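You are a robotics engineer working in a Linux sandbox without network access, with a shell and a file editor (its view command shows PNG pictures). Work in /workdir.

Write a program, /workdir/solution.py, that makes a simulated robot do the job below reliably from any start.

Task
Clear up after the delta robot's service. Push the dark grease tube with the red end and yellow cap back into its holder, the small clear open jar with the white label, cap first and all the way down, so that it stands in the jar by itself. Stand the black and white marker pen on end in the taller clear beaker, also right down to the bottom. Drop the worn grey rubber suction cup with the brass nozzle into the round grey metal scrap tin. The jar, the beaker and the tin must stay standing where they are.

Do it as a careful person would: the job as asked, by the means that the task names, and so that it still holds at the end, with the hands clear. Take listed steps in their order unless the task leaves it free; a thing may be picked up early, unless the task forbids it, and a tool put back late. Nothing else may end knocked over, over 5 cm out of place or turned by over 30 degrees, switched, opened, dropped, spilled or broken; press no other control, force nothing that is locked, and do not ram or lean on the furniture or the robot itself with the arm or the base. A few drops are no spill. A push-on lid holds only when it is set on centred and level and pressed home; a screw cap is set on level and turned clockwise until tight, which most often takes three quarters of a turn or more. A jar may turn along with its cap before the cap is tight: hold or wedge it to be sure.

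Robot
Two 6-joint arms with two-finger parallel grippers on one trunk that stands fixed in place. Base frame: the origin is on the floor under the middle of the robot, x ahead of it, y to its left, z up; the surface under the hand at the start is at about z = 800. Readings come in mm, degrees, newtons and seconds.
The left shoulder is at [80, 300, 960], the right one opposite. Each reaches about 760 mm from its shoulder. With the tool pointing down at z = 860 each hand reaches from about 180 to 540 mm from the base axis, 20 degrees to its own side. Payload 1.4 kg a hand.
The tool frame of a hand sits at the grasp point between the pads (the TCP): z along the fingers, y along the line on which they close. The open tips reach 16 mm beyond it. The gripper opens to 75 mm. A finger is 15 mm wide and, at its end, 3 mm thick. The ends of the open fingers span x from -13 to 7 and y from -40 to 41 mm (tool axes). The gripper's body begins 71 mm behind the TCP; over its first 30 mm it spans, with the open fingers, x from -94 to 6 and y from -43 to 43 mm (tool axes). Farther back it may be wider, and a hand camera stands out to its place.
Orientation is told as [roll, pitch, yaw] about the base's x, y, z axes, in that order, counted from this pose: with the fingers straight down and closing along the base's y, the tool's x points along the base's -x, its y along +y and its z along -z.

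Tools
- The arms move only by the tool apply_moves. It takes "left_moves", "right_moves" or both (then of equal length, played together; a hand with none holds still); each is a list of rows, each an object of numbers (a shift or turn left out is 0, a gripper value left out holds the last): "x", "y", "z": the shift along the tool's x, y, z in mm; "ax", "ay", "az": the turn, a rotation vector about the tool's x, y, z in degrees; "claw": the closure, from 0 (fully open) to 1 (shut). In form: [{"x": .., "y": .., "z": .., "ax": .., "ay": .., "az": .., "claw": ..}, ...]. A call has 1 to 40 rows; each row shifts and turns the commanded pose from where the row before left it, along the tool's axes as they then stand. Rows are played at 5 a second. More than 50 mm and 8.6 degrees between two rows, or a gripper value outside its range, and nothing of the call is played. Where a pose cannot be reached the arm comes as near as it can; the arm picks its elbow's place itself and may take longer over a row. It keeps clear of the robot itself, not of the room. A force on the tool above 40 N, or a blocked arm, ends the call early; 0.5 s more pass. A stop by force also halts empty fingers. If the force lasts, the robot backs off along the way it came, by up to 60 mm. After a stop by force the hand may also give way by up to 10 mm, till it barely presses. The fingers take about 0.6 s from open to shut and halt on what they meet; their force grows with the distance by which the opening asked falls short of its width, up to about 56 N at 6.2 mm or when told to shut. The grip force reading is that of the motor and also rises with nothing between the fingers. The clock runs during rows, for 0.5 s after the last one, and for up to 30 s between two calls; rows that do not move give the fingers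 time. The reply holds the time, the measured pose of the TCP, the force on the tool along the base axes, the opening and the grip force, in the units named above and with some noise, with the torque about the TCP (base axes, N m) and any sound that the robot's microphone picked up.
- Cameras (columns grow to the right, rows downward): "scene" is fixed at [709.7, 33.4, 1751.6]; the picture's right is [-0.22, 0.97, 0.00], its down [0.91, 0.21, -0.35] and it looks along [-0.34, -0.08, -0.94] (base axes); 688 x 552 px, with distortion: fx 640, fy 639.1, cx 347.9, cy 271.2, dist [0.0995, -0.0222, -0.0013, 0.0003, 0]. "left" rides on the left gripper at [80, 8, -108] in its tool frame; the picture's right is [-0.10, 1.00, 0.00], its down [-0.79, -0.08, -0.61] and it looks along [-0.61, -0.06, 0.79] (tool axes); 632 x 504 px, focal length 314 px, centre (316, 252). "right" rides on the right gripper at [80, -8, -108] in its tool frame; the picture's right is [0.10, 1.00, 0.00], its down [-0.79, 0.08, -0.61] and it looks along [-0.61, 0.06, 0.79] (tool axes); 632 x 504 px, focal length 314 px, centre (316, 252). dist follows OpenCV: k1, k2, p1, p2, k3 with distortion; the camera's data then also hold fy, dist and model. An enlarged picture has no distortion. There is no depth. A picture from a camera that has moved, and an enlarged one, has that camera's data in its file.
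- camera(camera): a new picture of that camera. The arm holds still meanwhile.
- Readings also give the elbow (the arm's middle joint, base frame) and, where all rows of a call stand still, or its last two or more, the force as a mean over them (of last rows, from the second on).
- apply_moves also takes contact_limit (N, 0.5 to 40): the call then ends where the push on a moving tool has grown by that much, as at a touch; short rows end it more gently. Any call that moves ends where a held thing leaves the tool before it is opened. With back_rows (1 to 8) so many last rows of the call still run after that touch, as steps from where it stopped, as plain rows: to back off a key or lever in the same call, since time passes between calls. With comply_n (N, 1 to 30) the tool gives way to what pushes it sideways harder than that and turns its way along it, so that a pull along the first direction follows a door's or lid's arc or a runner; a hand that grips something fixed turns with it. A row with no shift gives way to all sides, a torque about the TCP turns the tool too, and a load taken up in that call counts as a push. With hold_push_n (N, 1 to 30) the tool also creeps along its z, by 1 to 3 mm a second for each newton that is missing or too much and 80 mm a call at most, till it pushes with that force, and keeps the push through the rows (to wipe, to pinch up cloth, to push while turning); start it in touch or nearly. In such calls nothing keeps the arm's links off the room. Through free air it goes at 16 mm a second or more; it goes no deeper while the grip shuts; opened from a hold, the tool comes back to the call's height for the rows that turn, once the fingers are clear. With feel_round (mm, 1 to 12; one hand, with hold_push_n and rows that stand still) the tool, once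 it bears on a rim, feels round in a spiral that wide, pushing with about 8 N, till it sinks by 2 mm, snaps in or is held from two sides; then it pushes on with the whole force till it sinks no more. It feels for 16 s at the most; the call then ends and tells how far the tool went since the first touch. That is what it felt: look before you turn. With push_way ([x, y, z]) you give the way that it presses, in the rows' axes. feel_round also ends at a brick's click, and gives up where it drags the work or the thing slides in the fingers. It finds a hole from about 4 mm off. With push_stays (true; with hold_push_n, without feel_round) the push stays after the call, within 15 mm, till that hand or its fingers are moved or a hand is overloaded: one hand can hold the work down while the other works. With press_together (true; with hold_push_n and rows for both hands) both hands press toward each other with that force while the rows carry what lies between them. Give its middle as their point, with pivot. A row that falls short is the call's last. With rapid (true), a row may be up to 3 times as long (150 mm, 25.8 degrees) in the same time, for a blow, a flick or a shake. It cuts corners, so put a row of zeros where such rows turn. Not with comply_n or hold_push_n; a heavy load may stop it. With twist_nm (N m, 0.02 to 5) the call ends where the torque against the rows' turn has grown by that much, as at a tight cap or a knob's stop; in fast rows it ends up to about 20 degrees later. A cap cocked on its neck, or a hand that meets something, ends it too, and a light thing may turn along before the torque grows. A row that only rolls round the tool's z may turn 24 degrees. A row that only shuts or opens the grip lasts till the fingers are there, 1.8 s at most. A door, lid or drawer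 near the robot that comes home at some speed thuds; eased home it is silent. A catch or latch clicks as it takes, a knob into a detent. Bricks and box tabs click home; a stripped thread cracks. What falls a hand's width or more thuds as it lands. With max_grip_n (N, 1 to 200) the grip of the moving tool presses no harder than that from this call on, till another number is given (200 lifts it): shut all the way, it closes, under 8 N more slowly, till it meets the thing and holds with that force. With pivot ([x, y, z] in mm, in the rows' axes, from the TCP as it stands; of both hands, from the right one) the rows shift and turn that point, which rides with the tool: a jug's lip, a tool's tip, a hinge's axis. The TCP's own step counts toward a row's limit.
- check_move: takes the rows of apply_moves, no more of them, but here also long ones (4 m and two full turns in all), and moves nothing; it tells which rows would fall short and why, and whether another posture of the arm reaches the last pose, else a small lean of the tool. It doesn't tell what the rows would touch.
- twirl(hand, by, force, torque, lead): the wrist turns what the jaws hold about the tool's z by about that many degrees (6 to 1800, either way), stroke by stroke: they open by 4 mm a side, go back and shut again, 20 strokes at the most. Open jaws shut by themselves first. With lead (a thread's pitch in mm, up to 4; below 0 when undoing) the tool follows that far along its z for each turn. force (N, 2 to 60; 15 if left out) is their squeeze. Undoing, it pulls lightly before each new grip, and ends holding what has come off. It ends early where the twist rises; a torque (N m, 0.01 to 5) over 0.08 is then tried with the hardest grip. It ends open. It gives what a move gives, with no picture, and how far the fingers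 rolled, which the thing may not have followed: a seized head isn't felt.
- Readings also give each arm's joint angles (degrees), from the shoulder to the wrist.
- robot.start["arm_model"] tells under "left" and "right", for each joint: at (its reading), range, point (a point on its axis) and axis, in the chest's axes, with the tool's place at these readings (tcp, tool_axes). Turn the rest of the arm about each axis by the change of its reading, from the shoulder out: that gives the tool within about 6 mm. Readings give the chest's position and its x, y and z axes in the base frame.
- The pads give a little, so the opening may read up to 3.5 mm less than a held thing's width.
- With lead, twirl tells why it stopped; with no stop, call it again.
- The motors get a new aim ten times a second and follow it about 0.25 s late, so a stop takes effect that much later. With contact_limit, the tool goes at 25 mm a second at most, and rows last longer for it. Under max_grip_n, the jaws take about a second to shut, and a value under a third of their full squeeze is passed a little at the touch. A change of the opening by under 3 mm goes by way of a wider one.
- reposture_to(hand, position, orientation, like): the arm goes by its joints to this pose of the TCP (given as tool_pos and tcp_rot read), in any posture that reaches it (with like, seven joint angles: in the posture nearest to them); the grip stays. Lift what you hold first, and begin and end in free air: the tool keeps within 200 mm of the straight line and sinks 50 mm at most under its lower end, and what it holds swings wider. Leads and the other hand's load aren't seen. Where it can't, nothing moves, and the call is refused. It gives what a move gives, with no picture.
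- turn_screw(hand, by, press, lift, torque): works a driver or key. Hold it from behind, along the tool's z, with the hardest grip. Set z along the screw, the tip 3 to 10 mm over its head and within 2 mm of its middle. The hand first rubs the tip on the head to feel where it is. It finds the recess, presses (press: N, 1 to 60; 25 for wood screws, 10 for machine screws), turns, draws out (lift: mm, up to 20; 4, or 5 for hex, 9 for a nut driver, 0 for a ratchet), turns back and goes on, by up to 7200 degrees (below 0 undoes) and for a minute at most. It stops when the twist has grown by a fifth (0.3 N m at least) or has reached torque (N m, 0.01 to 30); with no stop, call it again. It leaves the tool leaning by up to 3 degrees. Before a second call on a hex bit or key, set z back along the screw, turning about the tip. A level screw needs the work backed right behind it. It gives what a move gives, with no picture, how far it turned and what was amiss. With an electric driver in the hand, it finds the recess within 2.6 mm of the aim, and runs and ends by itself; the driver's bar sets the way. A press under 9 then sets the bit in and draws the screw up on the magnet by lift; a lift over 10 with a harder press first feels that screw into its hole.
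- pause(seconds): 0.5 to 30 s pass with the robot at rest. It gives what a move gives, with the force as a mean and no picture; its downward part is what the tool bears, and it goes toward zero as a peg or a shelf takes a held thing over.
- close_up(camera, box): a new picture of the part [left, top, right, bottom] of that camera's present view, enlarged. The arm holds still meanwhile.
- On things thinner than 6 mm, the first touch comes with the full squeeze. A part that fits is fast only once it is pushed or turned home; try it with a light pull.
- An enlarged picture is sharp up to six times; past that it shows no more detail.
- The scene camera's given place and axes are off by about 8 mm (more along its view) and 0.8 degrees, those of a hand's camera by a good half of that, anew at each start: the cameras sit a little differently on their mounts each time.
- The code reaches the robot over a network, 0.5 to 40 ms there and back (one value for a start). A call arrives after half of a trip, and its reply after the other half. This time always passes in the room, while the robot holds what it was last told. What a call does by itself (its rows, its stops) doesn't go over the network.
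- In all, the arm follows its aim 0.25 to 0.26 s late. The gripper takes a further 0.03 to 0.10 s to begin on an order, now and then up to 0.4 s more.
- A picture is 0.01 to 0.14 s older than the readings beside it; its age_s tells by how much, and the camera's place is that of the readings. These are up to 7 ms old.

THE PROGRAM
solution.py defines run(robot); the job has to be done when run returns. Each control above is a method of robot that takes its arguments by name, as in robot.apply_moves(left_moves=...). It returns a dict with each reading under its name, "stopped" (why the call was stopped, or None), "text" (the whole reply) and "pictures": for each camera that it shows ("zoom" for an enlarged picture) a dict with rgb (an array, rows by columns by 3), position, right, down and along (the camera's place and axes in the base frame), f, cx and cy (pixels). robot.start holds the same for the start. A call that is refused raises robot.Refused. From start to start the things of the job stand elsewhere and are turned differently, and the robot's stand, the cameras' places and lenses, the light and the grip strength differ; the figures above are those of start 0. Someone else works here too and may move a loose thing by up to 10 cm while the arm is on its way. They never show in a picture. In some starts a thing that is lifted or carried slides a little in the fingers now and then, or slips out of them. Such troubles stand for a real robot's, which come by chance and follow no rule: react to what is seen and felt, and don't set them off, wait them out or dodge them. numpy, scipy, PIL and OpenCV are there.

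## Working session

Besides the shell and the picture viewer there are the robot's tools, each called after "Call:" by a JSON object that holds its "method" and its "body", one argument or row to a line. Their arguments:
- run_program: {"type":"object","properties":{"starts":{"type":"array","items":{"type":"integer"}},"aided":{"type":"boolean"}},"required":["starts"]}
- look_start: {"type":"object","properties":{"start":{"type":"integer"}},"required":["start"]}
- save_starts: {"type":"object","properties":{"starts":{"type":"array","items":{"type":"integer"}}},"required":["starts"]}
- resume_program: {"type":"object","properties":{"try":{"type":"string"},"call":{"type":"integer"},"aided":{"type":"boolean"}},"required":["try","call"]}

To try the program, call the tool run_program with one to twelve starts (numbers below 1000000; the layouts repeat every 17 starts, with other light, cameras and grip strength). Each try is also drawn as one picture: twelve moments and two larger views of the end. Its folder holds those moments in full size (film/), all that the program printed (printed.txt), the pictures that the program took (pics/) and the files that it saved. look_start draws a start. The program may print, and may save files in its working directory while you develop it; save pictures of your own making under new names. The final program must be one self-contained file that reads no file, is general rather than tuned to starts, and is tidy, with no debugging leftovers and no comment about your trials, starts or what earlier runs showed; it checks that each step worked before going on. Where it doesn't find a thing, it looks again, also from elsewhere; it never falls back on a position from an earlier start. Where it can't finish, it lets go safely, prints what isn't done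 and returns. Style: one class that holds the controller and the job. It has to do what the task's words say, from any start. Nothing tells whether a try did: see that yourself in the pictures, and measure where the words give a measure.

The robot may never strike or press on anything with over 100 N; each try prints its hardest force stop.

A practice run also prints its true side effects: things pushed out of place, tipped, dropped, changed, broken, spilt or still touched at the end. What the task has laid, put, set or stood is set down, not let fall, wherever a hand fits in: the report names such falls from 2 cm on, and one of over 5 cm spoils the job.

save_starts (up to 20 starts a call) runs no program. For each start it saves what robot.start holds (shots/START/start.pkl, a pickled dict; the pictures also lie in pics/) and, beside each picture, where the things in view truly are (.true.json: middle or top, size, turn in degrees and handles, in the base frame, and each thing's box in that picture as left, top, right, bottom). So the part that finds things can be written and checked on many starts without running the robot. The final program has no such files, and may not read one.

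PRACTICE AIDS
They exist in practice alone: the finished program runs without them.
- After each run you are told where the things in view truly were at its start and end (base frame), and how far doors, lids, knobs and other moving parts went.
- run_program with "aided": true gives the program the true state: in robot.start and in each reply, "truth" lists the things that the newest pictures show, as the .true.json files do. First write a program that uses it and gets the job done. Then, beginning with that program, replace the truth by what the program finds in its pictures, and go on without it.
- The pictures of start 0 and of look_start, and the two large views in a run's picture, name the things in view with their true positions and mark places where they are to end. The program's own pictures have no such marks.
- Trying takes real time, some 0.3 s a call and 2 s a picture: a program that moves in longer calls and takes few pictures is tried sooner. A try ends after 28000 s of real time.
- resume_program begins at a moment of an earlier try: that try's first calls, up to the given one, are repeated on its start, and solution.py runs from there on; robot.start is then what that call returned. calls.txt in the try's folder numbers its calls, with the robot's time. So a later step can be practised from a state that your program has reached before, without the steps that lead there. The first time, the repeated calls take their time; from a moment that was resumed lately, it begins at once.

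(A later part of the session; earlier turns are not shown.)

Call:
{"method": "run_program", "body": {
  "starts": [5100,5101,5102,5103,5104,5105,5106,5107,5108]
}}

```text
start 5100: the program ran to its end; ended at 198 s after 153 calls; force stops 0; side effects: none; picture: runs/042_start5100/film.png
truly, at the start (base frame, mm): grease tube middle [420.0, 150.0, 875.0], turned -90.0 degrees; nut jar middle [480.0, 20.0, 834.0], turned -90.0 degrees; worn suction cup middle [551.0, -209.0, 823.0], turned 54.0 degrees; scrap tin middle [653.0, -75.0, 830.0], turned -160.0 degrees; marker pen middle [370.0, -120.0, 809.0], turned -90.0 degrees; water beaker middle [506.0, -97.0, 850.0], turned 136.0 degrees; down key middle [538.0, -342.0, 867.0], slid to -0.0 (shut 0.0, open 4.0); red reject tray middle [590.0, 300.0, 815.0], turned -93.0 degrees; up key middle [608.0, -342.0, 867.0], slid to -0.0 (shut 0.0, open 4.0); spray bottle middle [550.0, 460.0, 935.0], turned -10.0 degrees; spray bottle trigger middle [514.0, 466.0, 1025.0], turned to -0.0 degrees (shut 0.0, open 20.0); jog-right key middle [574.0, -478.0, 867.0], slid to -0.0 (shut 0.0, open 4.0); sample tile middle [590.0, 135.0, 809.0], turned -89.0 degrees; blue tile tray middle [590.0, 135.0, 815.0], turned -88.0 degrees; turn key middle [602.0, -530.0, 867.0], slid to -0.0 (shut 0.0, open 4.0); sponge middle [675.0, 450.0, 816.0]
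truly, at the end (base frame, mm): grease tube middle [482.0, 18.0, 879.0], turned -31.0 degrees; nut jar middle [480.0, 20.0, 834.0], turned -90.0 degrees; worn suction cup middle [670.0, -67.0, 837.0], turned 38.0 degrees; scrap tin middle [654.0, -75.0, 830.0], turned -160.0 degrees; marker pen middle [507.0, -94.0, 871.0], turned 18.0 degrees; water beaker middle [506.0, -97.0, 850.0], turned 136.0 degrees; spray bottle trigger middle [514.0, 466.0, 1025.0], turned to -0.0 degrees (shut 0.0, open 20.0); down key middle [538.0, -342.0, 867.0], slid to -0.0 (shut 0.0, open 4.0); out key middle [530.0, -435.0, 867.0], slid to -0.0 (shut 0.0, open 4.0); spray bottle middle [550.0, 460.0, 935.0], turned -10.0 degrees; jog-left key middle [574.0, -392.0, 867.0], slid to -0.0 (shut 0.0, open 4.0); up key middle [608.0, -342.0, 867.0], slid to -0.0 (shut 0.0, open 4.0); red reject tray middle [590.0, 300.0, 815.0], turned -93.0 degrees; jog-right key middle [574.0, -478.0, 867.0], slid to -0.0 (shut 0.0, open 4.0); home key middle [538.0, -530.0, 867.0], slid to -0.0 (shut 0.0, open 4.0); sample tile middle [590.0, 135.0, 809.0], turned -89.0 degrees
truly, parts that move: down key slides from 0 (shut) to 4 (open) mm: -0 at the start, -0 to -0 on the way, -0 at the end; up key slides from 0 (shut) to 4 (open) mm: -0 at the start, -0 to -0 on the way, -0 at the end; spray bottle trigger turns from 0 (shut) to 20 (open) degrees: -0 at the start, -0 to -0 on the way, -0 at the end; jog-right key slides from 0 (shut) to 4 (open) mm: -0 at the start, -0 to -0 on the way, -0 at the end; turn key slides from 0 (shut) to 4 (open) mm: -0 at the start, -0 to -0 on the way, -0 at the end; mode dial turns from 0 (shut) to 90 (open) degrees: 45 at the start, 45 to 45 on the way, 45 at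 the end; out key slides from 0 (shut) to 4 (open) mm: -0 at the start, -0 to -0 on the way, -0 at the end; jog-left key slides from 0 (shut) to 4 (open) mm: -0 at the start, -0 to -0 on the way, -0 at the end

start 5101: the program ran to its end; ended at 201 s after 156 calls; force stops 0; side effects: none; picture: runs/042_start5101/film.png
truly, at the start (base frame, mm): grease tube middle [420.0, 200.0, 875.0], turned -90.0 degrees; nut jar middle [480.0, 70.0, 834.0], turned -90.0 degrees; worn suction cup middle [473.0, -233.0, 823.0], turned 51.0 degrees; scrap tin middle [719.0, -103.0, 830.0], turned -131.0 degrees; marker pen middle [370.0, -70.0, 809.0], turned -90.0 degrees; water beaker middle [569.0, -111.0, 850.0], turned -166.0 degrees; down key middle [538.0, -292.0, 867.0], slid to -0.0 (shut 0.0, open 4.0); jog-left key middle [574.0, -342.0, 867.0], slid to -0.0 (shut 0.0, open 4.0); up key middle [608.0, -292.0, 867.0], slid to -0.0 (shut 0.0, open 4.0); red reject tray middle [590.0, 350.0, 815.0], turned -93.0 degrees; jog-right key middle [574.0, -428.0, 867.0], slid to -0.0 (shut 0.0, open 4.0); home key middle [538.0, -480.0, 867.0], slid to -0.0 (shut 0.0, open 4.0); sample tile middle [590.0, 185.0, 809.0], turned -89.0 degrees; blue tile tray middle [590.0, 185.0, 815.0], turned -88.0 degrees; spray bottle middle [550.0, 510.0, 935.0], turned -10.0 degrees; turn key middle [602.0, -480.0, 867.0], slid to -0.0 (shut 0.0, open 4.0)
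truly, at the end (base frame, mm): grease tube middle [483.0, 66.0, 879.0], turned -30.0 degrees; nut jar middle [480.0, 70.0, 834.0], turned -90.0 degrees; worn suction cup middle [728.0, -90.0, 835.0], turned 157.0 degrees; scrap tin middle [720.0, -102.0, 830.0], turned -131.0 degrees; marker pen middle [571.0, -112.0, 871.0], turned 24.0 degrees; water beaker middle [569.0, -111.0, 850.0], turned -166.0 degrees; down key middle [538.0, -292.0, 867.0], slid to -0.0 (shut 0.0, open 4.0); out key middle [530.0, -385.0, 867.0], slid to -0.0 (shut 0.0, open 4.0); spray bottle trigger middle [514.0, 516.0, 1025.0], turned to -0.0 degrees (shut 0.0, open 20.0); jog-left key middle [574.0, -342.0, 867.0], slid to -0.0 (shut 0.0, open 4.0); home key middle [538.0, -480.0, 867.0], slid to -0.0 (shut 0.0, open 4.0); jog-right key middle [574.0, -428.0, 867.0], slid to -0.0 (shut 0.0, open 4.0); up key middle [608.0, -292.0, 867.0], slid to -0.0 (shut 0.0, open 4.0); spray bottle middle [550.0, 510.0, 935.0], turned -10.0 degrees; in key middle [616.0, -385.0, 867.0], slid to -0.0 (shut 0.0, open 4.0); red reject tray middle [590.0, 350.0, 815.0], turned -93.0 degrees
truly, parts that move: down key slides from 0 (shut) to 4 (open) mm: -0 at the start, -0 to -0 on the way, -0 at the end; jog-left key slides from 0 (shut) to 4 (open) mm: -0 at the start, -0 to -0 on the way, -0 at the end; up key slides from 0 (shut) to 4 (open) mm: -0 at the start, -0 to -0 on the way, -0 at the end; jog-right key slides from 0 (shut) to 4 (open) mm: -0 at the start, -0 to -0 on the way, -0 at the end; home key slides from 0 (shut) to 4 (open) mm: -0 at the start, -0 to -0 on the way, -0 at the end; turn key slides from 0 (shut) to 4 (open) mm: -0 at the start, -0 to -0 on the way, -0 at the end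; cycle stop key slides from 0 (shut) to 4 (open) mm: -0 at the start, -0 to -0 on the way, -0 at the end; start key slides from 0 (shut) to 4 (open) mm: -0 at the start, -0 to -0 on the way, -0 at the end

start 5102: the program ran to its end; ended at 200 s after 168 calls; force stops 0; side effects: none; picture: runs/042_start5102/film.png
truly, at the start (base frame, mm): grease tube middle [420.0, 200.0, 875.0], turned -90.0 degrees; nut jar middle [480.0, 70.0, 834.0], turned -90.0 degrees; worn suction cup middle [562.0, -187.0, 823.0], turned 107.0 degrees; scrap tin middle [630.0, 42.0, 830.0], turned 1.0 degrees; marker pen middle [370.0, -70.0, 809.0], turned -90.0 degrees; water beaker middle [473.0, -95.0, 850.0], turned 72.0 degrees; down key middle [538.0, -292.0, 867.0], slid to -0.0 (shut 0.0, open 4.0); jog-left key middle [574.0, -342.0, 867.0], slid to -0.0 (shut 0.0, open 4.0); red reject tray middle [590.0, 350.0, 815.0], turned -93.0 degrees; up key middle [608.0, -292.0, 867.0], slid to -0.0 (shut 0.0, open 4.0); jog-right key middle [574.0, -428.0, 867.0], slid to -0.0 (shut 0.0, open 4.0); home key middle [538.0, -480.0, 867.0], slid to -0.0 (shut 0.0, open 4.0); in key middle [616.0, -385.0, 867.0], slid to -0.0 (shut 0.0, open 4.0); sample tile middle [590.0, 185.0, 809.0], turned -89.0 degrees; blue tile tray middle [590.0, 185.0, 815.0], turned -88.0 degrees; spray bottle middle [550.0, 510.0, 935.0], turned -10.0 degrees
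truly, at the end (base frame, mm): grease tube middle [483.0, 70.0, 879.0], turned -30.0 degrees; nut jar middle [480.0, 70.0, 834.0], turned -90.0 degrees; worn suction cup middle [649.0, 41.0, 838.0], turned 122.0 degrees; scrap tin middle [630.0, 42.0, 830.0], turned 1.0 degrees; marker pen middle [475.0, -95.0, 871.0], turned 34.0 degrees; water beaker middle [473.0, -95.0, 850.0], turned 72.0 degrees; down key middle [538.0, -292.0, 867.0], slid to -0.0 (shut 0.0, open 4.0); out key middle [530.0, -385.0, 867.0], slid to -0.0 (shut 0.0, open 4.0); spray bottle trigger middle [514.0, 516.0, 1025.0], turned to -0.0 degrees (shut 0.0, open 20.0); jog-left key middle [574.0, -342.0, 867.0], slid to -0.0 (shut 0.0, open 4.0); home key middle [538.0, -480.0, 867.0], slid to -0.0 (shut 0.0, open 4.0); jog-right key middle [574.0, -428.0, 867.0], slid to -0.0 (shut 0.0, open 4.0); up key middle [608.0, -292.0, 867.0], slid to -0.0 (shut 0.0, open 4.0); spray bottle middle [550.0, 510.0, 935.0], turned -10.0 degrees; red reject tray middle [590.0, 350.0, 815.0], turned -93.0 degrees; in key middle [616.0, -385.0, 867.0], slid to -0.0 (shut 0.0, open 4.0)
truly, parts that move: down key slides from 0 (shut) to 4 (open) mm: -0 at the start, -0 to -0 on the way, -0 at the end; jog-left key slides from 0 (shut) to 4 (open) mm: -0 at the start, -0 to -0 on the way, -0 at the end; up key slides from 0 (shut) to 4 (open) mm: -0 at the start, -0 to -0 on the way, -0 at the end; jog-right key slides from 0 (shut) to 4 (open) mm: -0 at the start, -0 to -0 on the way, -0 at the end; home key slides from 0 (shut) to 4 (open) mm: -0 at the start, -0 to -0 on the way, -0 at the end; in key slides from 0 (shut) to 4 (open) mm: -0 at the start, -0 to -0 on the way, -0 at the end; turn key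 slides from 0 (shut) to 4 (open) mm: -0 at the start, -0 to -0 on the way, -0 at the end; cycle stop key slides from 0 (shut) to 4 (open) mm: -0 at the start, -0 to -0 on the way, -0 at the end

start 5103: the program ran to its end; ended at 190 s after 145 calls; force stops 0; side effects: none; picture: runs/042_start5103/film.png
truly, at the start (base frame, mm): grease tube middle [420.0, 200.0, 875.0], turned -90.0 degrees; nut jar middle [480.0, 70.0, 834.0], turned -90.0 degrees; worn suction cup middle [579.0, -135.0, 823.0], turned -68.0 degrees; scrap tin middle [683.0, -10.0, 830.0], turned -148.0 degrees; marker pen middle [370.0, -70.0, 809.0], turned -90.0 degrees; water beaker middle [476.0, -103.0, 850.0], turned 61.0 degrees; down key middle [538.0, -292.0, 867.0], slid to -0.0 (shut 0.0, open 4.0); out key middle [530.0, -385.0, 867.0], slid to -0.0 (shut 0.0, open 4.0); jog-left key middle [574.0, -342.0, 867.0], slid to -0.0 (shut 0.0, open 4.0); up key middle [608.0, -292.0, 867.0], slid to -0.0 (shut 0.0, open 4.0); red reject tray middle [590.0, 350.0, 815.0], turned -93.0 degrees; jog-right key middle [574.0, -428.0, 867.0], slid to -0.0 (shut 0.0, open 4.0); home key middle [538.0, -480.0, 867.0], slid to -0.0 (shut 0.0, open 4.0); in key middle [616.0, -385.0, 867.0], slid to -0.0 (shut 0.0, open 4.0); sample tile middle [590.0, 185.0, 809.0], turned -89.0 degrees; blue tile tray middle [590.0, 185.0, 815.0], turned -88.0 degrees
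truly, at the end (base frame, mm): grease tube middle [480.0, 69.0, 879.0], turned -30.0 degrees; nut jar middle [480.0, 70.0, 834.0], turned -90.0 degrees; worn suction cup middle [688.0, -13.0, 834.0], turned -108.0 degrees; scrap tin middle [683.0, -10.0, 830.0], turned -148.0 degrees; marker pen middle [480.0, -103.0, 871.0], turned 29.0 degrees; water beaker middle [476.0, -103.0, 850.0], turned 61.0 degrees; down key middle [538.0, -292.0, 867.0], slid to -0.0 (shut 0.0, open 4.0); out key middle [530.0, -385.0, 867.0], slid to -0.0 (shut 0.0, open 4.0); spray bottle trigger middle [514.0, 516.0, 1025.0], turned to -0.0 degrees (shut 0.0, open 20.0); jog-left key middle [574.0, -342.0, 867.0], slid to -0.0 (shut 0.0, open 4.0); home key middle [538.0, -480.0, 867.0], slid to -0.0 (shut 0.0, open 4.0); jog-right key middle [574.0, -428.0, 867.0], slid to -0.0 (shut 0.0, open 4.0); up key middle [608.0, -292.0, 867.0], slid to -0.0 (shut 0.0, open 4.0); spray bottle middle [550.0, 510.0, 935.0], turned -10.0 degrees; red reject tray middle [590.0, 350.0, 815.0], turned -93.0 degrees; in key middle [616.0, -385.0, 867.0], slid to -0.0 (shut 0.0, open 4.0)
truly, parts that move: down key slides from 0 (shut) to 4 (open) mm: -0 at the start, -0 to -0 on the way, -0 at the end; out key slides from 0 (shut) to 4 (open) mm: -0 at the start, -0 to -0 on the way, -0 at the end; jog-left key slides from 0 (shut) to 4 (open) mm: -0 at the start, -0 to -0 on the way, -0 at the end; up key slides from 0 (shut) to 4 (open) mm: -0 at the start, -0 to -0 on the way, -0 at the end; jog-right key slides from 0 (shut) to 4 (open) mm: -0 at the start, -0 to -0 on the way, -0 at the end; home key slides from 0 (shut) to 4 (open) mm: -0 at the start, -0 to -0 on the way, -0 at the end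; in key slides from 0 (shut) to 4 (open) mm: -0 at the start, -0 to -0 on the way, -0 at the end; turn key slides from 0 (shut) to 4 (open) mm: -0 at the start, -0 to -0 on the way, -0 at the end

start 5104: the program ran to its end; ended at 243 s after 190 calls; force stops 0; side effects: none; picture: runs/042_start5104/film.png
truly, at the start (base frame, mm): grease tube middle [420.0, 200.0, 875.0], turned -90.0 degrees; nut jar middle [480.0, 70.0, 834.0], turned -90.0 degrees; worn suction cup middle [526.0, -177.0, 823.0], turned 81.0 degrees; scrap tin middle [641.0, -113.0, 830.0], turned -102.0 degrees; marker pen middle [370.0, -70.0, 809.0], turned -90.0 degrees; water beaker middle [473.0, -85.0, 850.0], turned -157.0 degrees; down key middle [538.0, -292.0, 867.0], slid to -0.0 (shut 0.0, open 4.0); up key middle [608.0, -292.0, 867.0], slid to -0.0 (shut 0.0, open 4.0); red reject tray middle [590.0, 350.0, 815.0], turned -93.0 degrees; jog-right key middle [574.0, -428.0, 867.0], slid to -0.0 (shut 0.0, open 4.0); home key middle [538.0, -480.0, 867.0], slid to -0.0 (shut 0.0, open 4.0); sample tile middle [590.0, 185.0, 809.0], turned -89.0 degrees; blue tile tray middle [590.0, 185.0, 815.0], turned -88.0 degrees; spray bottle middle [550.0, 510.0, 935.0], turned -10.0 degrees; turn key middle [602.0, -480.0, 867.0], slid to -0.0 (shut 0.0, open 4.0); tile chip middle [622.0, -105.0, 809.0], turned -102.0 degrees
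truly, at the end (base frame, mm): grease tube middle [483.0, 69.0, 879.0], turned -30.0 degrees; nut jar middle [480.0, 70.0, 834.0], turned -90.0 degrees; worn suction cup middle [652.0, -107.0, 838.0], turned 68.0 degrees; scrap tin middle [641.0, -113.0, 830.0], turned -102.0 degrees; marker pen middle [473.0, -84.0, 871.0], turned 46.0 degrees; water beaker middle [473.0, -85.0, 850.0], turned -157.0 degrees; down key middle [538.0, -292.0, 867.0], slid to -0.0 (shut 0.0, open 4.0); out key middle [530.0, -385.0, 867.0], slid to -0.0 (shut 0.0, open 4.0); spray bottle trigger middle [514.0, 516.0, 1025.0], turned to -0.0 degrees (shut 0.0, open 20.0); jog-left key middle [574.0, -342.0, 867.0], slid to -0.0 (shut 0.0, open 4.0); home key middle [538.0, -480.0, 867.0], slid to -0.0 (shut 0.0, open 4.0); up key middle [608.0, -292.0, 867.0], slid to -0.0 (shut 0.0, open 4.0); jog-right key middle [574.0, -428.0, 867.0], slid to -0.0 (shut 0.0, open 4.0); spray bottle middle [550.0, 510.0, 935.0], turned -10.0 degrees; red reject tray middle [590.0, 350.0, 815.0], turned -93.0 degrees; in key middle [616.0, -385.0, 867.0], slid to -0.0 (shut 0.0, open 4.0)
truly, parts that move: down key slides from 0 (shut) to 4 (open) mm: -0 at the start, -0 to -0 on the way, -0 at the end; up key slides from 0 (shut) to 4 (open) mm: -0 at the start, -0 to -0 on the way, -0 at the end; jog-right key slides from 0 (shut) to 4 (open) mm: -0 at the start, -0 to -0 on the way, -0 at the end; home key slides from 0 (shut) to 4 (open) mm: -0 at the start, -0 to -0 on the way, -0 at the end; turn key slides from 0 (shut) to 4 (open) mm: -0 at the start, -0 to -0 on the way, -0 at the end; start key slides from 0 (shut) to 4 (open) mm: -0 at the start, -0 to -0 on the way, -0 at the end; mode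 dial turns from 0 (shut) to 90 (open) degrees: 45 at the start, 45 to 45 on the way, 45 at the end; out key slides from 0 (shut) to 4 (open) mm: -0 at the start, -0 to -0 on the way, -0 at the end

start 5105: the program ran to its end; ended at 209 s after 177 calls; force stops 0; side effects: none; picture: runs/042_start5105/film.png
truly, at the start (base frame, mm): grease tube middle [420.0, 200.0, 875.0], turned -90.0 degrees; nut jar middle [480.0, 70.0, 834.0], turned -90.0 degrees; worn suction cup middle [568.0, -163.0, 823.0], turned -99.0 degrees; scrap tin middle [728.0, -80.0, 830.0], turned 142.0 degrees; marker pen middle [370.0, -70.0, 809.0], turned -90.0 degrees; water beaker middle [595.0, -22.0, 850.0], turned -52.0 degrees; down key middle [538.0, -292.0, 867.0], slid to -0.0 (shut 0.0, open 4.0); out key middle [530.0, -385.0, 867.0], slid to -0.0 (shut 0.0, open 4.0); jog-left key middle [574.0, -342.0, 867.0], slid to -0.0 (shut 0.0, open 4.0); red reject tray middle [590.0, 350.0, 815.0], turned -93.0 degrees; up key middle [608.0, -292.0, 867.0], slid to -0.0 (shut 0.0, open 4.0); jog-right key middle [574.0, -428.0, 867.0], slid to -0.0 (shut 0.0, open 4.0); home key middle [538.0, -480.0, 867.0], slid to -0.0 (shut 0.0, open 4.0); in key middle [616.0, -385.0, 867.0], slid to -0.0 (shut 0.0, open 4.0); sample tile middle [590.0, 185.0, 809.0], turned -89.0 degrees; blue tile tray middle [590.0, 185.0, 815.0], turned -88.0 degrees
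truly, at the end (base frame, mm): grease tube middle [482.0, 68.0, 879.0], turned -30.0 degrees; nut jar middle [480.0, 70.0, 834.0], turned -90.0 degrees; worn suction cup middle [738.0, -78.0, 838.0], turned -56.0 degrees; scrap tin middle [728.0, -80.0, 830.0], turned 142.0 degrees; marker pen middle [596.0, -19.0, 871.0], turned 36.0 degrees; water beaker middle [595.0, -22.0, 850.0], turned -52.0 degrees; down key middle [538.0, -292.0, 867.0], slid to -0.0 (shut 0.0, open 4.0); out key middle [530.0, -385.0, 867.0], slid to -0.0 (shut 0.0, open 4.0); spray bottle trigger middle [514.0, 516.0, 1025.0], turned to -0.0 degrees (shut 0.0, open 20.0); jog-left key middle [574.0, -342.0, 867.0], slid to -0.0 (shut 0.0, open 4.0); home key middle [538.0, -480.0, 867.0], slid to -0.0 (shut 0.0, open 4.0); jog-right key middle [574.0, -428.0, 867.0], slid to -0.0 (shut 0.0, open 4.0); up key middle [608.0, -292.0, 867.0], slid to -0.0 (shut 0.0, open 4.0); spray bottle middle [550.0, 510.0, 935.0], turned -10.0 degrees; red reject tray middle [590.0, 350.0, 815.0], turned -93.0 degrees; sample tile middle [590.0, 185.0, 809.0], turned -89.0 degrees
truly, parts that move: down key slides from 0 (shut) to 4 (open) mm: -0 at the start, -0 to -0 on the way, -0 at the end; out key slides from 0 (shut) to 4 (open) mm: -0 at the start, -0 to -0 on the way, -0 at the end; jog-left key slides from 0 (shut) to 4 (open) mm: -0 at the start, -0 to -0 on the way, -0 at the end; up key slides from 0 (shut) to 4 (open) mm: -0 at the start, -0 to -0 on the way, -0 at the end; jog-right key slides from 0 (shut) to 4 (open) mm: -0 at the start, -0 to -0 on the way, -0 at the end; home key slides from 0 (shut) to 4 (open) mm: -0 at the start, -0 to -0 on the way, -0 at the end; in key slides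 from 0 (shut) to 4 (open) mm: -0 at the start, -0 to -0 on the way, -0 at the end; turn key slides from 0 (shut) to 4 (open) mm: -0 at the start, -0 to -0 on the way, -0 at the end

start 5106: the program ran to its end; ended at 181 s after 151 calls; force stops 0; side effects: none; picture: runs/042_start5106/film.png
truly, at the start (base frame, mm): grease tube middle [420.0, 200.0, 875.0], turned -90.0 degrees; nut jar middle [480.0, 70.0, 834.0], turned -90.0 degrees; worn suction cup middle [597.0, -211.0, 823.0], turned -100.0 degrees; scrap tin middle [685.0, -67.0, 830.0], turned 9.0 degrees; marker pen middle [370.0, -70.0, 809.0], turned -90.0 degrees; water beaker middle [511.0, -40.0, 850.0], turned 8.0 degrees; down key middle [538.0, -292.0, 867.0], slid to -0.0 (shut 0.0, open 4.0); up key middle [608.0, -292.0, 867.0], slid to -0.0 (shut 0.0, open 4.0); red reject tray middle [590.0, 350.0, 815.0], turned -93.0 degrees; home key middle [538.0, -480.0, 867.0], slid to -0.0 (shut 0.0, open 4.0); sample tile middle [590.0, 185.0, 809.0], turned -89.0 degrees; blue tile tray middle [590.0, 185.0, 815.0], turned -88.0 degrees; spray bottle middle [550.0, 510.0, 935.0], turned -10.0 degrees; turn key middle [602.0, -480.0, 867.0], slid to -0.0 (shut 0.0, open 4.0); cycle stop key middle [538.0, -535.0, 867.0], slid to -0.0 (shut 0.0, open 4.0); spray bottle trigger middle [514.0, 516.0, 1025.0], turned to -0.0 degrees (shut 0.0, open 20.0)
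truly, at the end (base frame, mm): grease tube middle [483.0, 68.0, 879.0], turned -30.0 degrees; nut jar middle [480.0, 70.0, 834.0], turned -90.0 degrees; worn suction cup middle [703.0, -65.0, 838.0], turned -46.0 degrees; scrap tin middle [685.0, -67.0, 830.0], turned 9.0 degrees; marker pen middle [515.0, -40.0, 871.0], turned 38.0 degrees; water beaker middle [511.0, -40.0, 850.0], turned 8.0 degrees; down key middle [538.0, -292.0, 867.0], slid to -0.0 (shut 0.0, open 4.0); out key middle [530.0, -385.0, 867.0], slid to -0.0 (shut 0.0, open 4.0); spray bottle trigger middle [514.0, 516.0, 1025.0], turned to -0.0 degrees (shut 0.0, open 20.0); jog-left key middle [574.0, -342.0, 867.0], slid to -0.0 (shut 0.0, open 4.0); home key middle [538.0, -480.0, 867.0], slid to -0.0 (shut 0.0, open 4.0); jog-right key middle [574.0, -428.0, 867.0], slid to -0.0 (shut 0.0, open 4.0); up key middle [608.0, -292.0, 867.0], slid to -0.0 (shut 0.0, open 4.0); spray bottle middle [550.0, 510.0, 935.0], turned -10.0 degrees; in key middle [616.0, -385.0, 867.0], slid to -0.0 (shut 0.0, open 4.0); red reject tray middle [590.0, 350.0, 815.0], turned -93.0 degrees
truly, parts that move: down key slides from 0 (shut) to 4 (open) mm: -0 at the start, -0 to -0 on the way, -0 at the end; up key slides from 0 (shut) to 4 (open) mm: -0 at the start, -0 to -0 on the way, -0 at the end; home key slides from 0 (shut) to 4 (open) mm: -0 at the start, -0 to -0 on the way, -0 at the end; turn key slides from 0 (shut) to 4 (open) mm: -0 at the start, -0 to -0 on the way, -0 at the end; cycle stop key slides from 0 (shut) to 4 (open) mm: -0 at the start, -0 to -0 on the way, -0 at the end; spray bottle trigger turns from 0 (shut) to 20 (open) degrees: -0 at the start, -0 to -0 on the way, -0 at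 the end; start key slides from 0 (shut) to 4 (open) mm: -0 at the start, -0 to -0 on the way, -0 at the end; reset key slides from 0 (shut) to 4 (open) mm: -0 at the start, -0 to -0 on the way, -0 at the end

start 5107: the program ran to its end; ended at 224 s after 173 calls; force stops 0; side effects: none; picture: runs/042_start5107/film.png
truly, at the start (base frame, mm): grease tube middle [420.0, 250.0, 875.0], turned -90.0 degrees; nut jar middle [480.0, 120.0, 834.0], turned -90.0 degrees; worn suction cup middle [519.0, -153.0, 823.0], turned 87.0 degrees; scrap tin middle [592.0, 58.0, 830.0], turned 105.0 degrees; marker pen middle [370.0, -20.0, 809.0], turned -90.0 degrees; water beaker middle [609.0, -103.0, 850.0], turned 22.0 degrees; out key middle [530.0, -335.0, 867.0], slid to -0.0 (shut 0.0, open 4.0); down key middle [538.0, -242.0, 867.0], slid to -0.0 (shut 0.0, open 4.0); jog-left key middle [574.0, -292.0, 867.0], slid to -0.0 (shut 0.0, open 4.0); home key middle [538.0, -430.0, 867.0], slid to -0.0 (shut 0.0, open 4.0); jog-right key middle [574.0, -378.0, 867.0], slid to -0.0 (shut 0.0, open 4.0); up key middle [608.0, -242.0, 867.0], slid to -0.0 (shut 0.0, open 4.0); in key middle [616.0, -335.0, 867.0], slid to -0.0 (shut 0.0, open 4.0); cycle stop key middle [538.0, -485.0, 867.0], slid to -0.0 (shut 0.0, open 4.0); turn key middle [602.0, -430.0, 867.0], slid to -0.0 (shut 0.0, open 4.0); start key middle [602.0, -485.0, 867.0], slid to -0.0 (shut 0.0, open 4.0)
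truly, at the end (base frame, mm): grease tube middle [480.0, 121.0, 879.0], turned -139.0 degrees; nut jar middle [480.0, 120.0, 834.0], turned -90.0 degrees; worn suction cup middle [602.0, 60.0, 838.0], turned 155.0 degrees; scrap tin middle [592.0, 58.0, 830.0], turned 105.0 degrees; marker pen middle [609.0, -104.0, 871.0], turned -40.0 degrees; water beaker middle [609.0, -103.0, 850.0], turned 22.0 degrees; out key middle [530.0, -335.0, 867.0], slid to -0.0 (shut 0.0, open 4.0); down key middle [538.0, -242.0, 867.0], slid to -0.0 (shut 0.0, open 4.0); jog-left key middle [574.0, -292.0, 867.0], slid to -0.0 (shut 0.0, open 4.0); home key middle [538.0, -430.0, 867.0], slid to -0.0 (shut 0.0, open 4.0); jog-right key middle [574.0, -378.0, 867.0], slid to -0.0 (shut 0.0, open 4.0); cycle stop key middle [538.0, -485.0, 867.0], slid to -0.0 (shut 0.0, open 4.0); up key middle [608.0, -242.0, 867.0], slid to -0.0 (shut 0.0, open 4.0); spray bottle trigger middle [514.0, 566.0, 1025.0], turned to -0.0 degrees (shut 0.0, open 20.0); in key middle [616.0, -335.0, 867.0], slid to -0.0 (shut 0.0, open 4.0); sample tile middle [590.0, 235.0, 809.0], turned -89.0 degrees
truly, parts that move: out key slides from 0 (shut) to 4 (open) mm: -0 at the start, -0 to -0 on the way, -0 at the end; down key slides from 0 (shut) to 4 (open) mm: -0 at the start, -0 to -0 on the way, -0 at the end; jog-left key slides from 0 (shut) to 4 (open) mm: -0 at the start, -0 to -0 on the way, -0 at the end; home key slides from 0 (shut) to 4 (open) mm: -0 at the start, -0 to -0 on the way, -0 at the end; jog-right key slides from 0 (shut) to 4 (open) mm: -0 at the start, -0 to -0 on the way, -0 at the end; up key slides from 0 (shut) to 4 (open) mm: -0 at the start, -0 to -0 on the way, -0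 at the end; in key slides from 0 (shut) to 4 (open) mm: -0 at the start, -0 to -0 on the way, -0 at the end; cycle stop key slides from 0 (shut) to 4 (open) mm: -0 at the start, -0 to -0 on the way, -0 at the end

start 5108: the program ran to its end; ended at 202 s after 158 calls; force stops 0; side effects: none; picture: runs/042_start5108/film.png
truly, at the start (base frame, mm): grease tube middle [420.0, 250.0, 875.0], turned -90.0 degrees; nut jar middle [480.0, 120.0, 834.0], turned -90.0 degrees; worn suction cup middle [478.0, -81.0, 823.0], turned 115.0 degrees; scrap tin middle [579.0, 2.0, 830.0], turned -174.0 degrees; marker pen middle [370.0, -20.0, 809.0], turned -90.0 degrees; water beaker middle [577.0, -124.0, 850.0], turned -123.0 degrees; out key middle [530.0, -335.0, 867.0], slid to -0.0 (shut 0.0, open 4.0); down key middle [538.0, -242.0, 867.0], slid to -0.0 (shut 0.0, open 4.0); jog-left key middle [574.0, -292.0, 867.0], slid to -0.0 (shut 0.0, open 4.0); home key middle [538.0, -430.0, 867.0], slid to -0.0 (shut 0.0, open 4.0); up key middle [608.0, -242.0, 867.0], slid to -0.0 (shut 0.0, open 4.0); in key middle [616.0, -335.0, 867.0], slid to -0.0 (shut 0.0, open 4.0); cycle stop key middle [538.0, -485.0, 867.0], slid to -0.0 (shut 0.0, open 4.0); turn key middle [602.0, -430.0, 867.0], slid to -0.0 (shut 0.0, open 4.0); start key middle [602.0, -485.0, 867.0], slid to -0.0 (shut 0.0, open 4.0); reset key middle [538.0, -540.0, 867.0], slid to -0.0 (shut 0.0, open 4.0)
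truly, at the end (base frame, mm): grease tube middle [482.0, 123.0, 879.0], turned -132.0 degrees; nut jar middle [480.0, 120.0, 834.0], turned -90.0 degrees; worn suction cup middle [591.0, 8.0, 838.0], turned 128.0 degrees; scrap tin middle [579.0, 2.0, 830.0], turned -174.0 degrees; marker pen middle [581.0, -120.0, 871.0], turned 15.0 degrees; water beaker middle [577.0, -124.0, 850.0], turned -123.0 degrees; out key middle [530.0, -335.0, 867.0], slid to -0.0 (shut 0.0, open 4.0); down key middle [538.0, -242.0, 867.0], slid to -0.0 (shut 0.0, open 4.0); home key middle [538.0, -430.0, 867.0], slid to -0.0 (shut 0.0, open 4.0); jog-left key middle [574.0, -292.0, 867.0], slid to -0.0 (shut 0.0, open 4.0); jog-right key middle [574.0, -378.0, 867.0], slid to -0.0 (shut 0.0, open 4.0); cycle stop key middle [538.0, -485.0, 867.0], slid to -0.0 (shut 0.0, open 4.0); spray bottle trigger middle [514.0, 566.0, 1025.0], turned to -0.0 degrees (shut 0.0, open 20.0); sample tile middle [590.0, 235.0, 809.0], turned -89.0 degrees; blue tile tray middle [590.0, 235.0, 815.0], turned -88.0 degrees; up key middle [608.0, -242.0, 867.0], slid to -0.0 (shut 0.0, open 4.0)
truly, parts that move: out key slides from 0 (shut) to 4 (open) mm: -0 at the start, -0 to -0 on the way, -0 at the end; down key slides from 0 (shut) to 4 (open) mm: -0 at the start, -0 to -0 on the way, -0 at the end; jog-left key slides from 0 (shut) to 4 (open) mm: -0 at the start, -0 to -0 on the way, -0 at the end; home key slides from 0 (shut) to 4 (open) mm: -0 at the start, -0 to -0 on the way, -0 at the end; up key slides from 0 (shut) to 4 (open) mm: -0 at the start, -0 to -0 on the way, -0 at the end; in key slides from 0 (shut) to 4 (open) mm: -0 at the start, -0 to -0 on the way, -0 at the end;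 cycle stop key slides from 0 (shut) to 4 (open) mm: -0 at the start, -0 to -0 on the way, -0 at the end; turn key slides from 0 (shut) to 4 (open) mm: -0 at the start, -0 to -0 on the way, -0 at the end
```

```bash
cd /workdir; cmp solution.py final_v6.py && echo same; wc -l solution.py; ls runs | tail -12
```

```text
same
1584 solution.py
041_start3238
041_start3241
041_start3245
042_start5100
042_start5101
042_start5102
042_start5103
042_start5104
042_start5105
042_start5106
042_start5107
042_start5108
```

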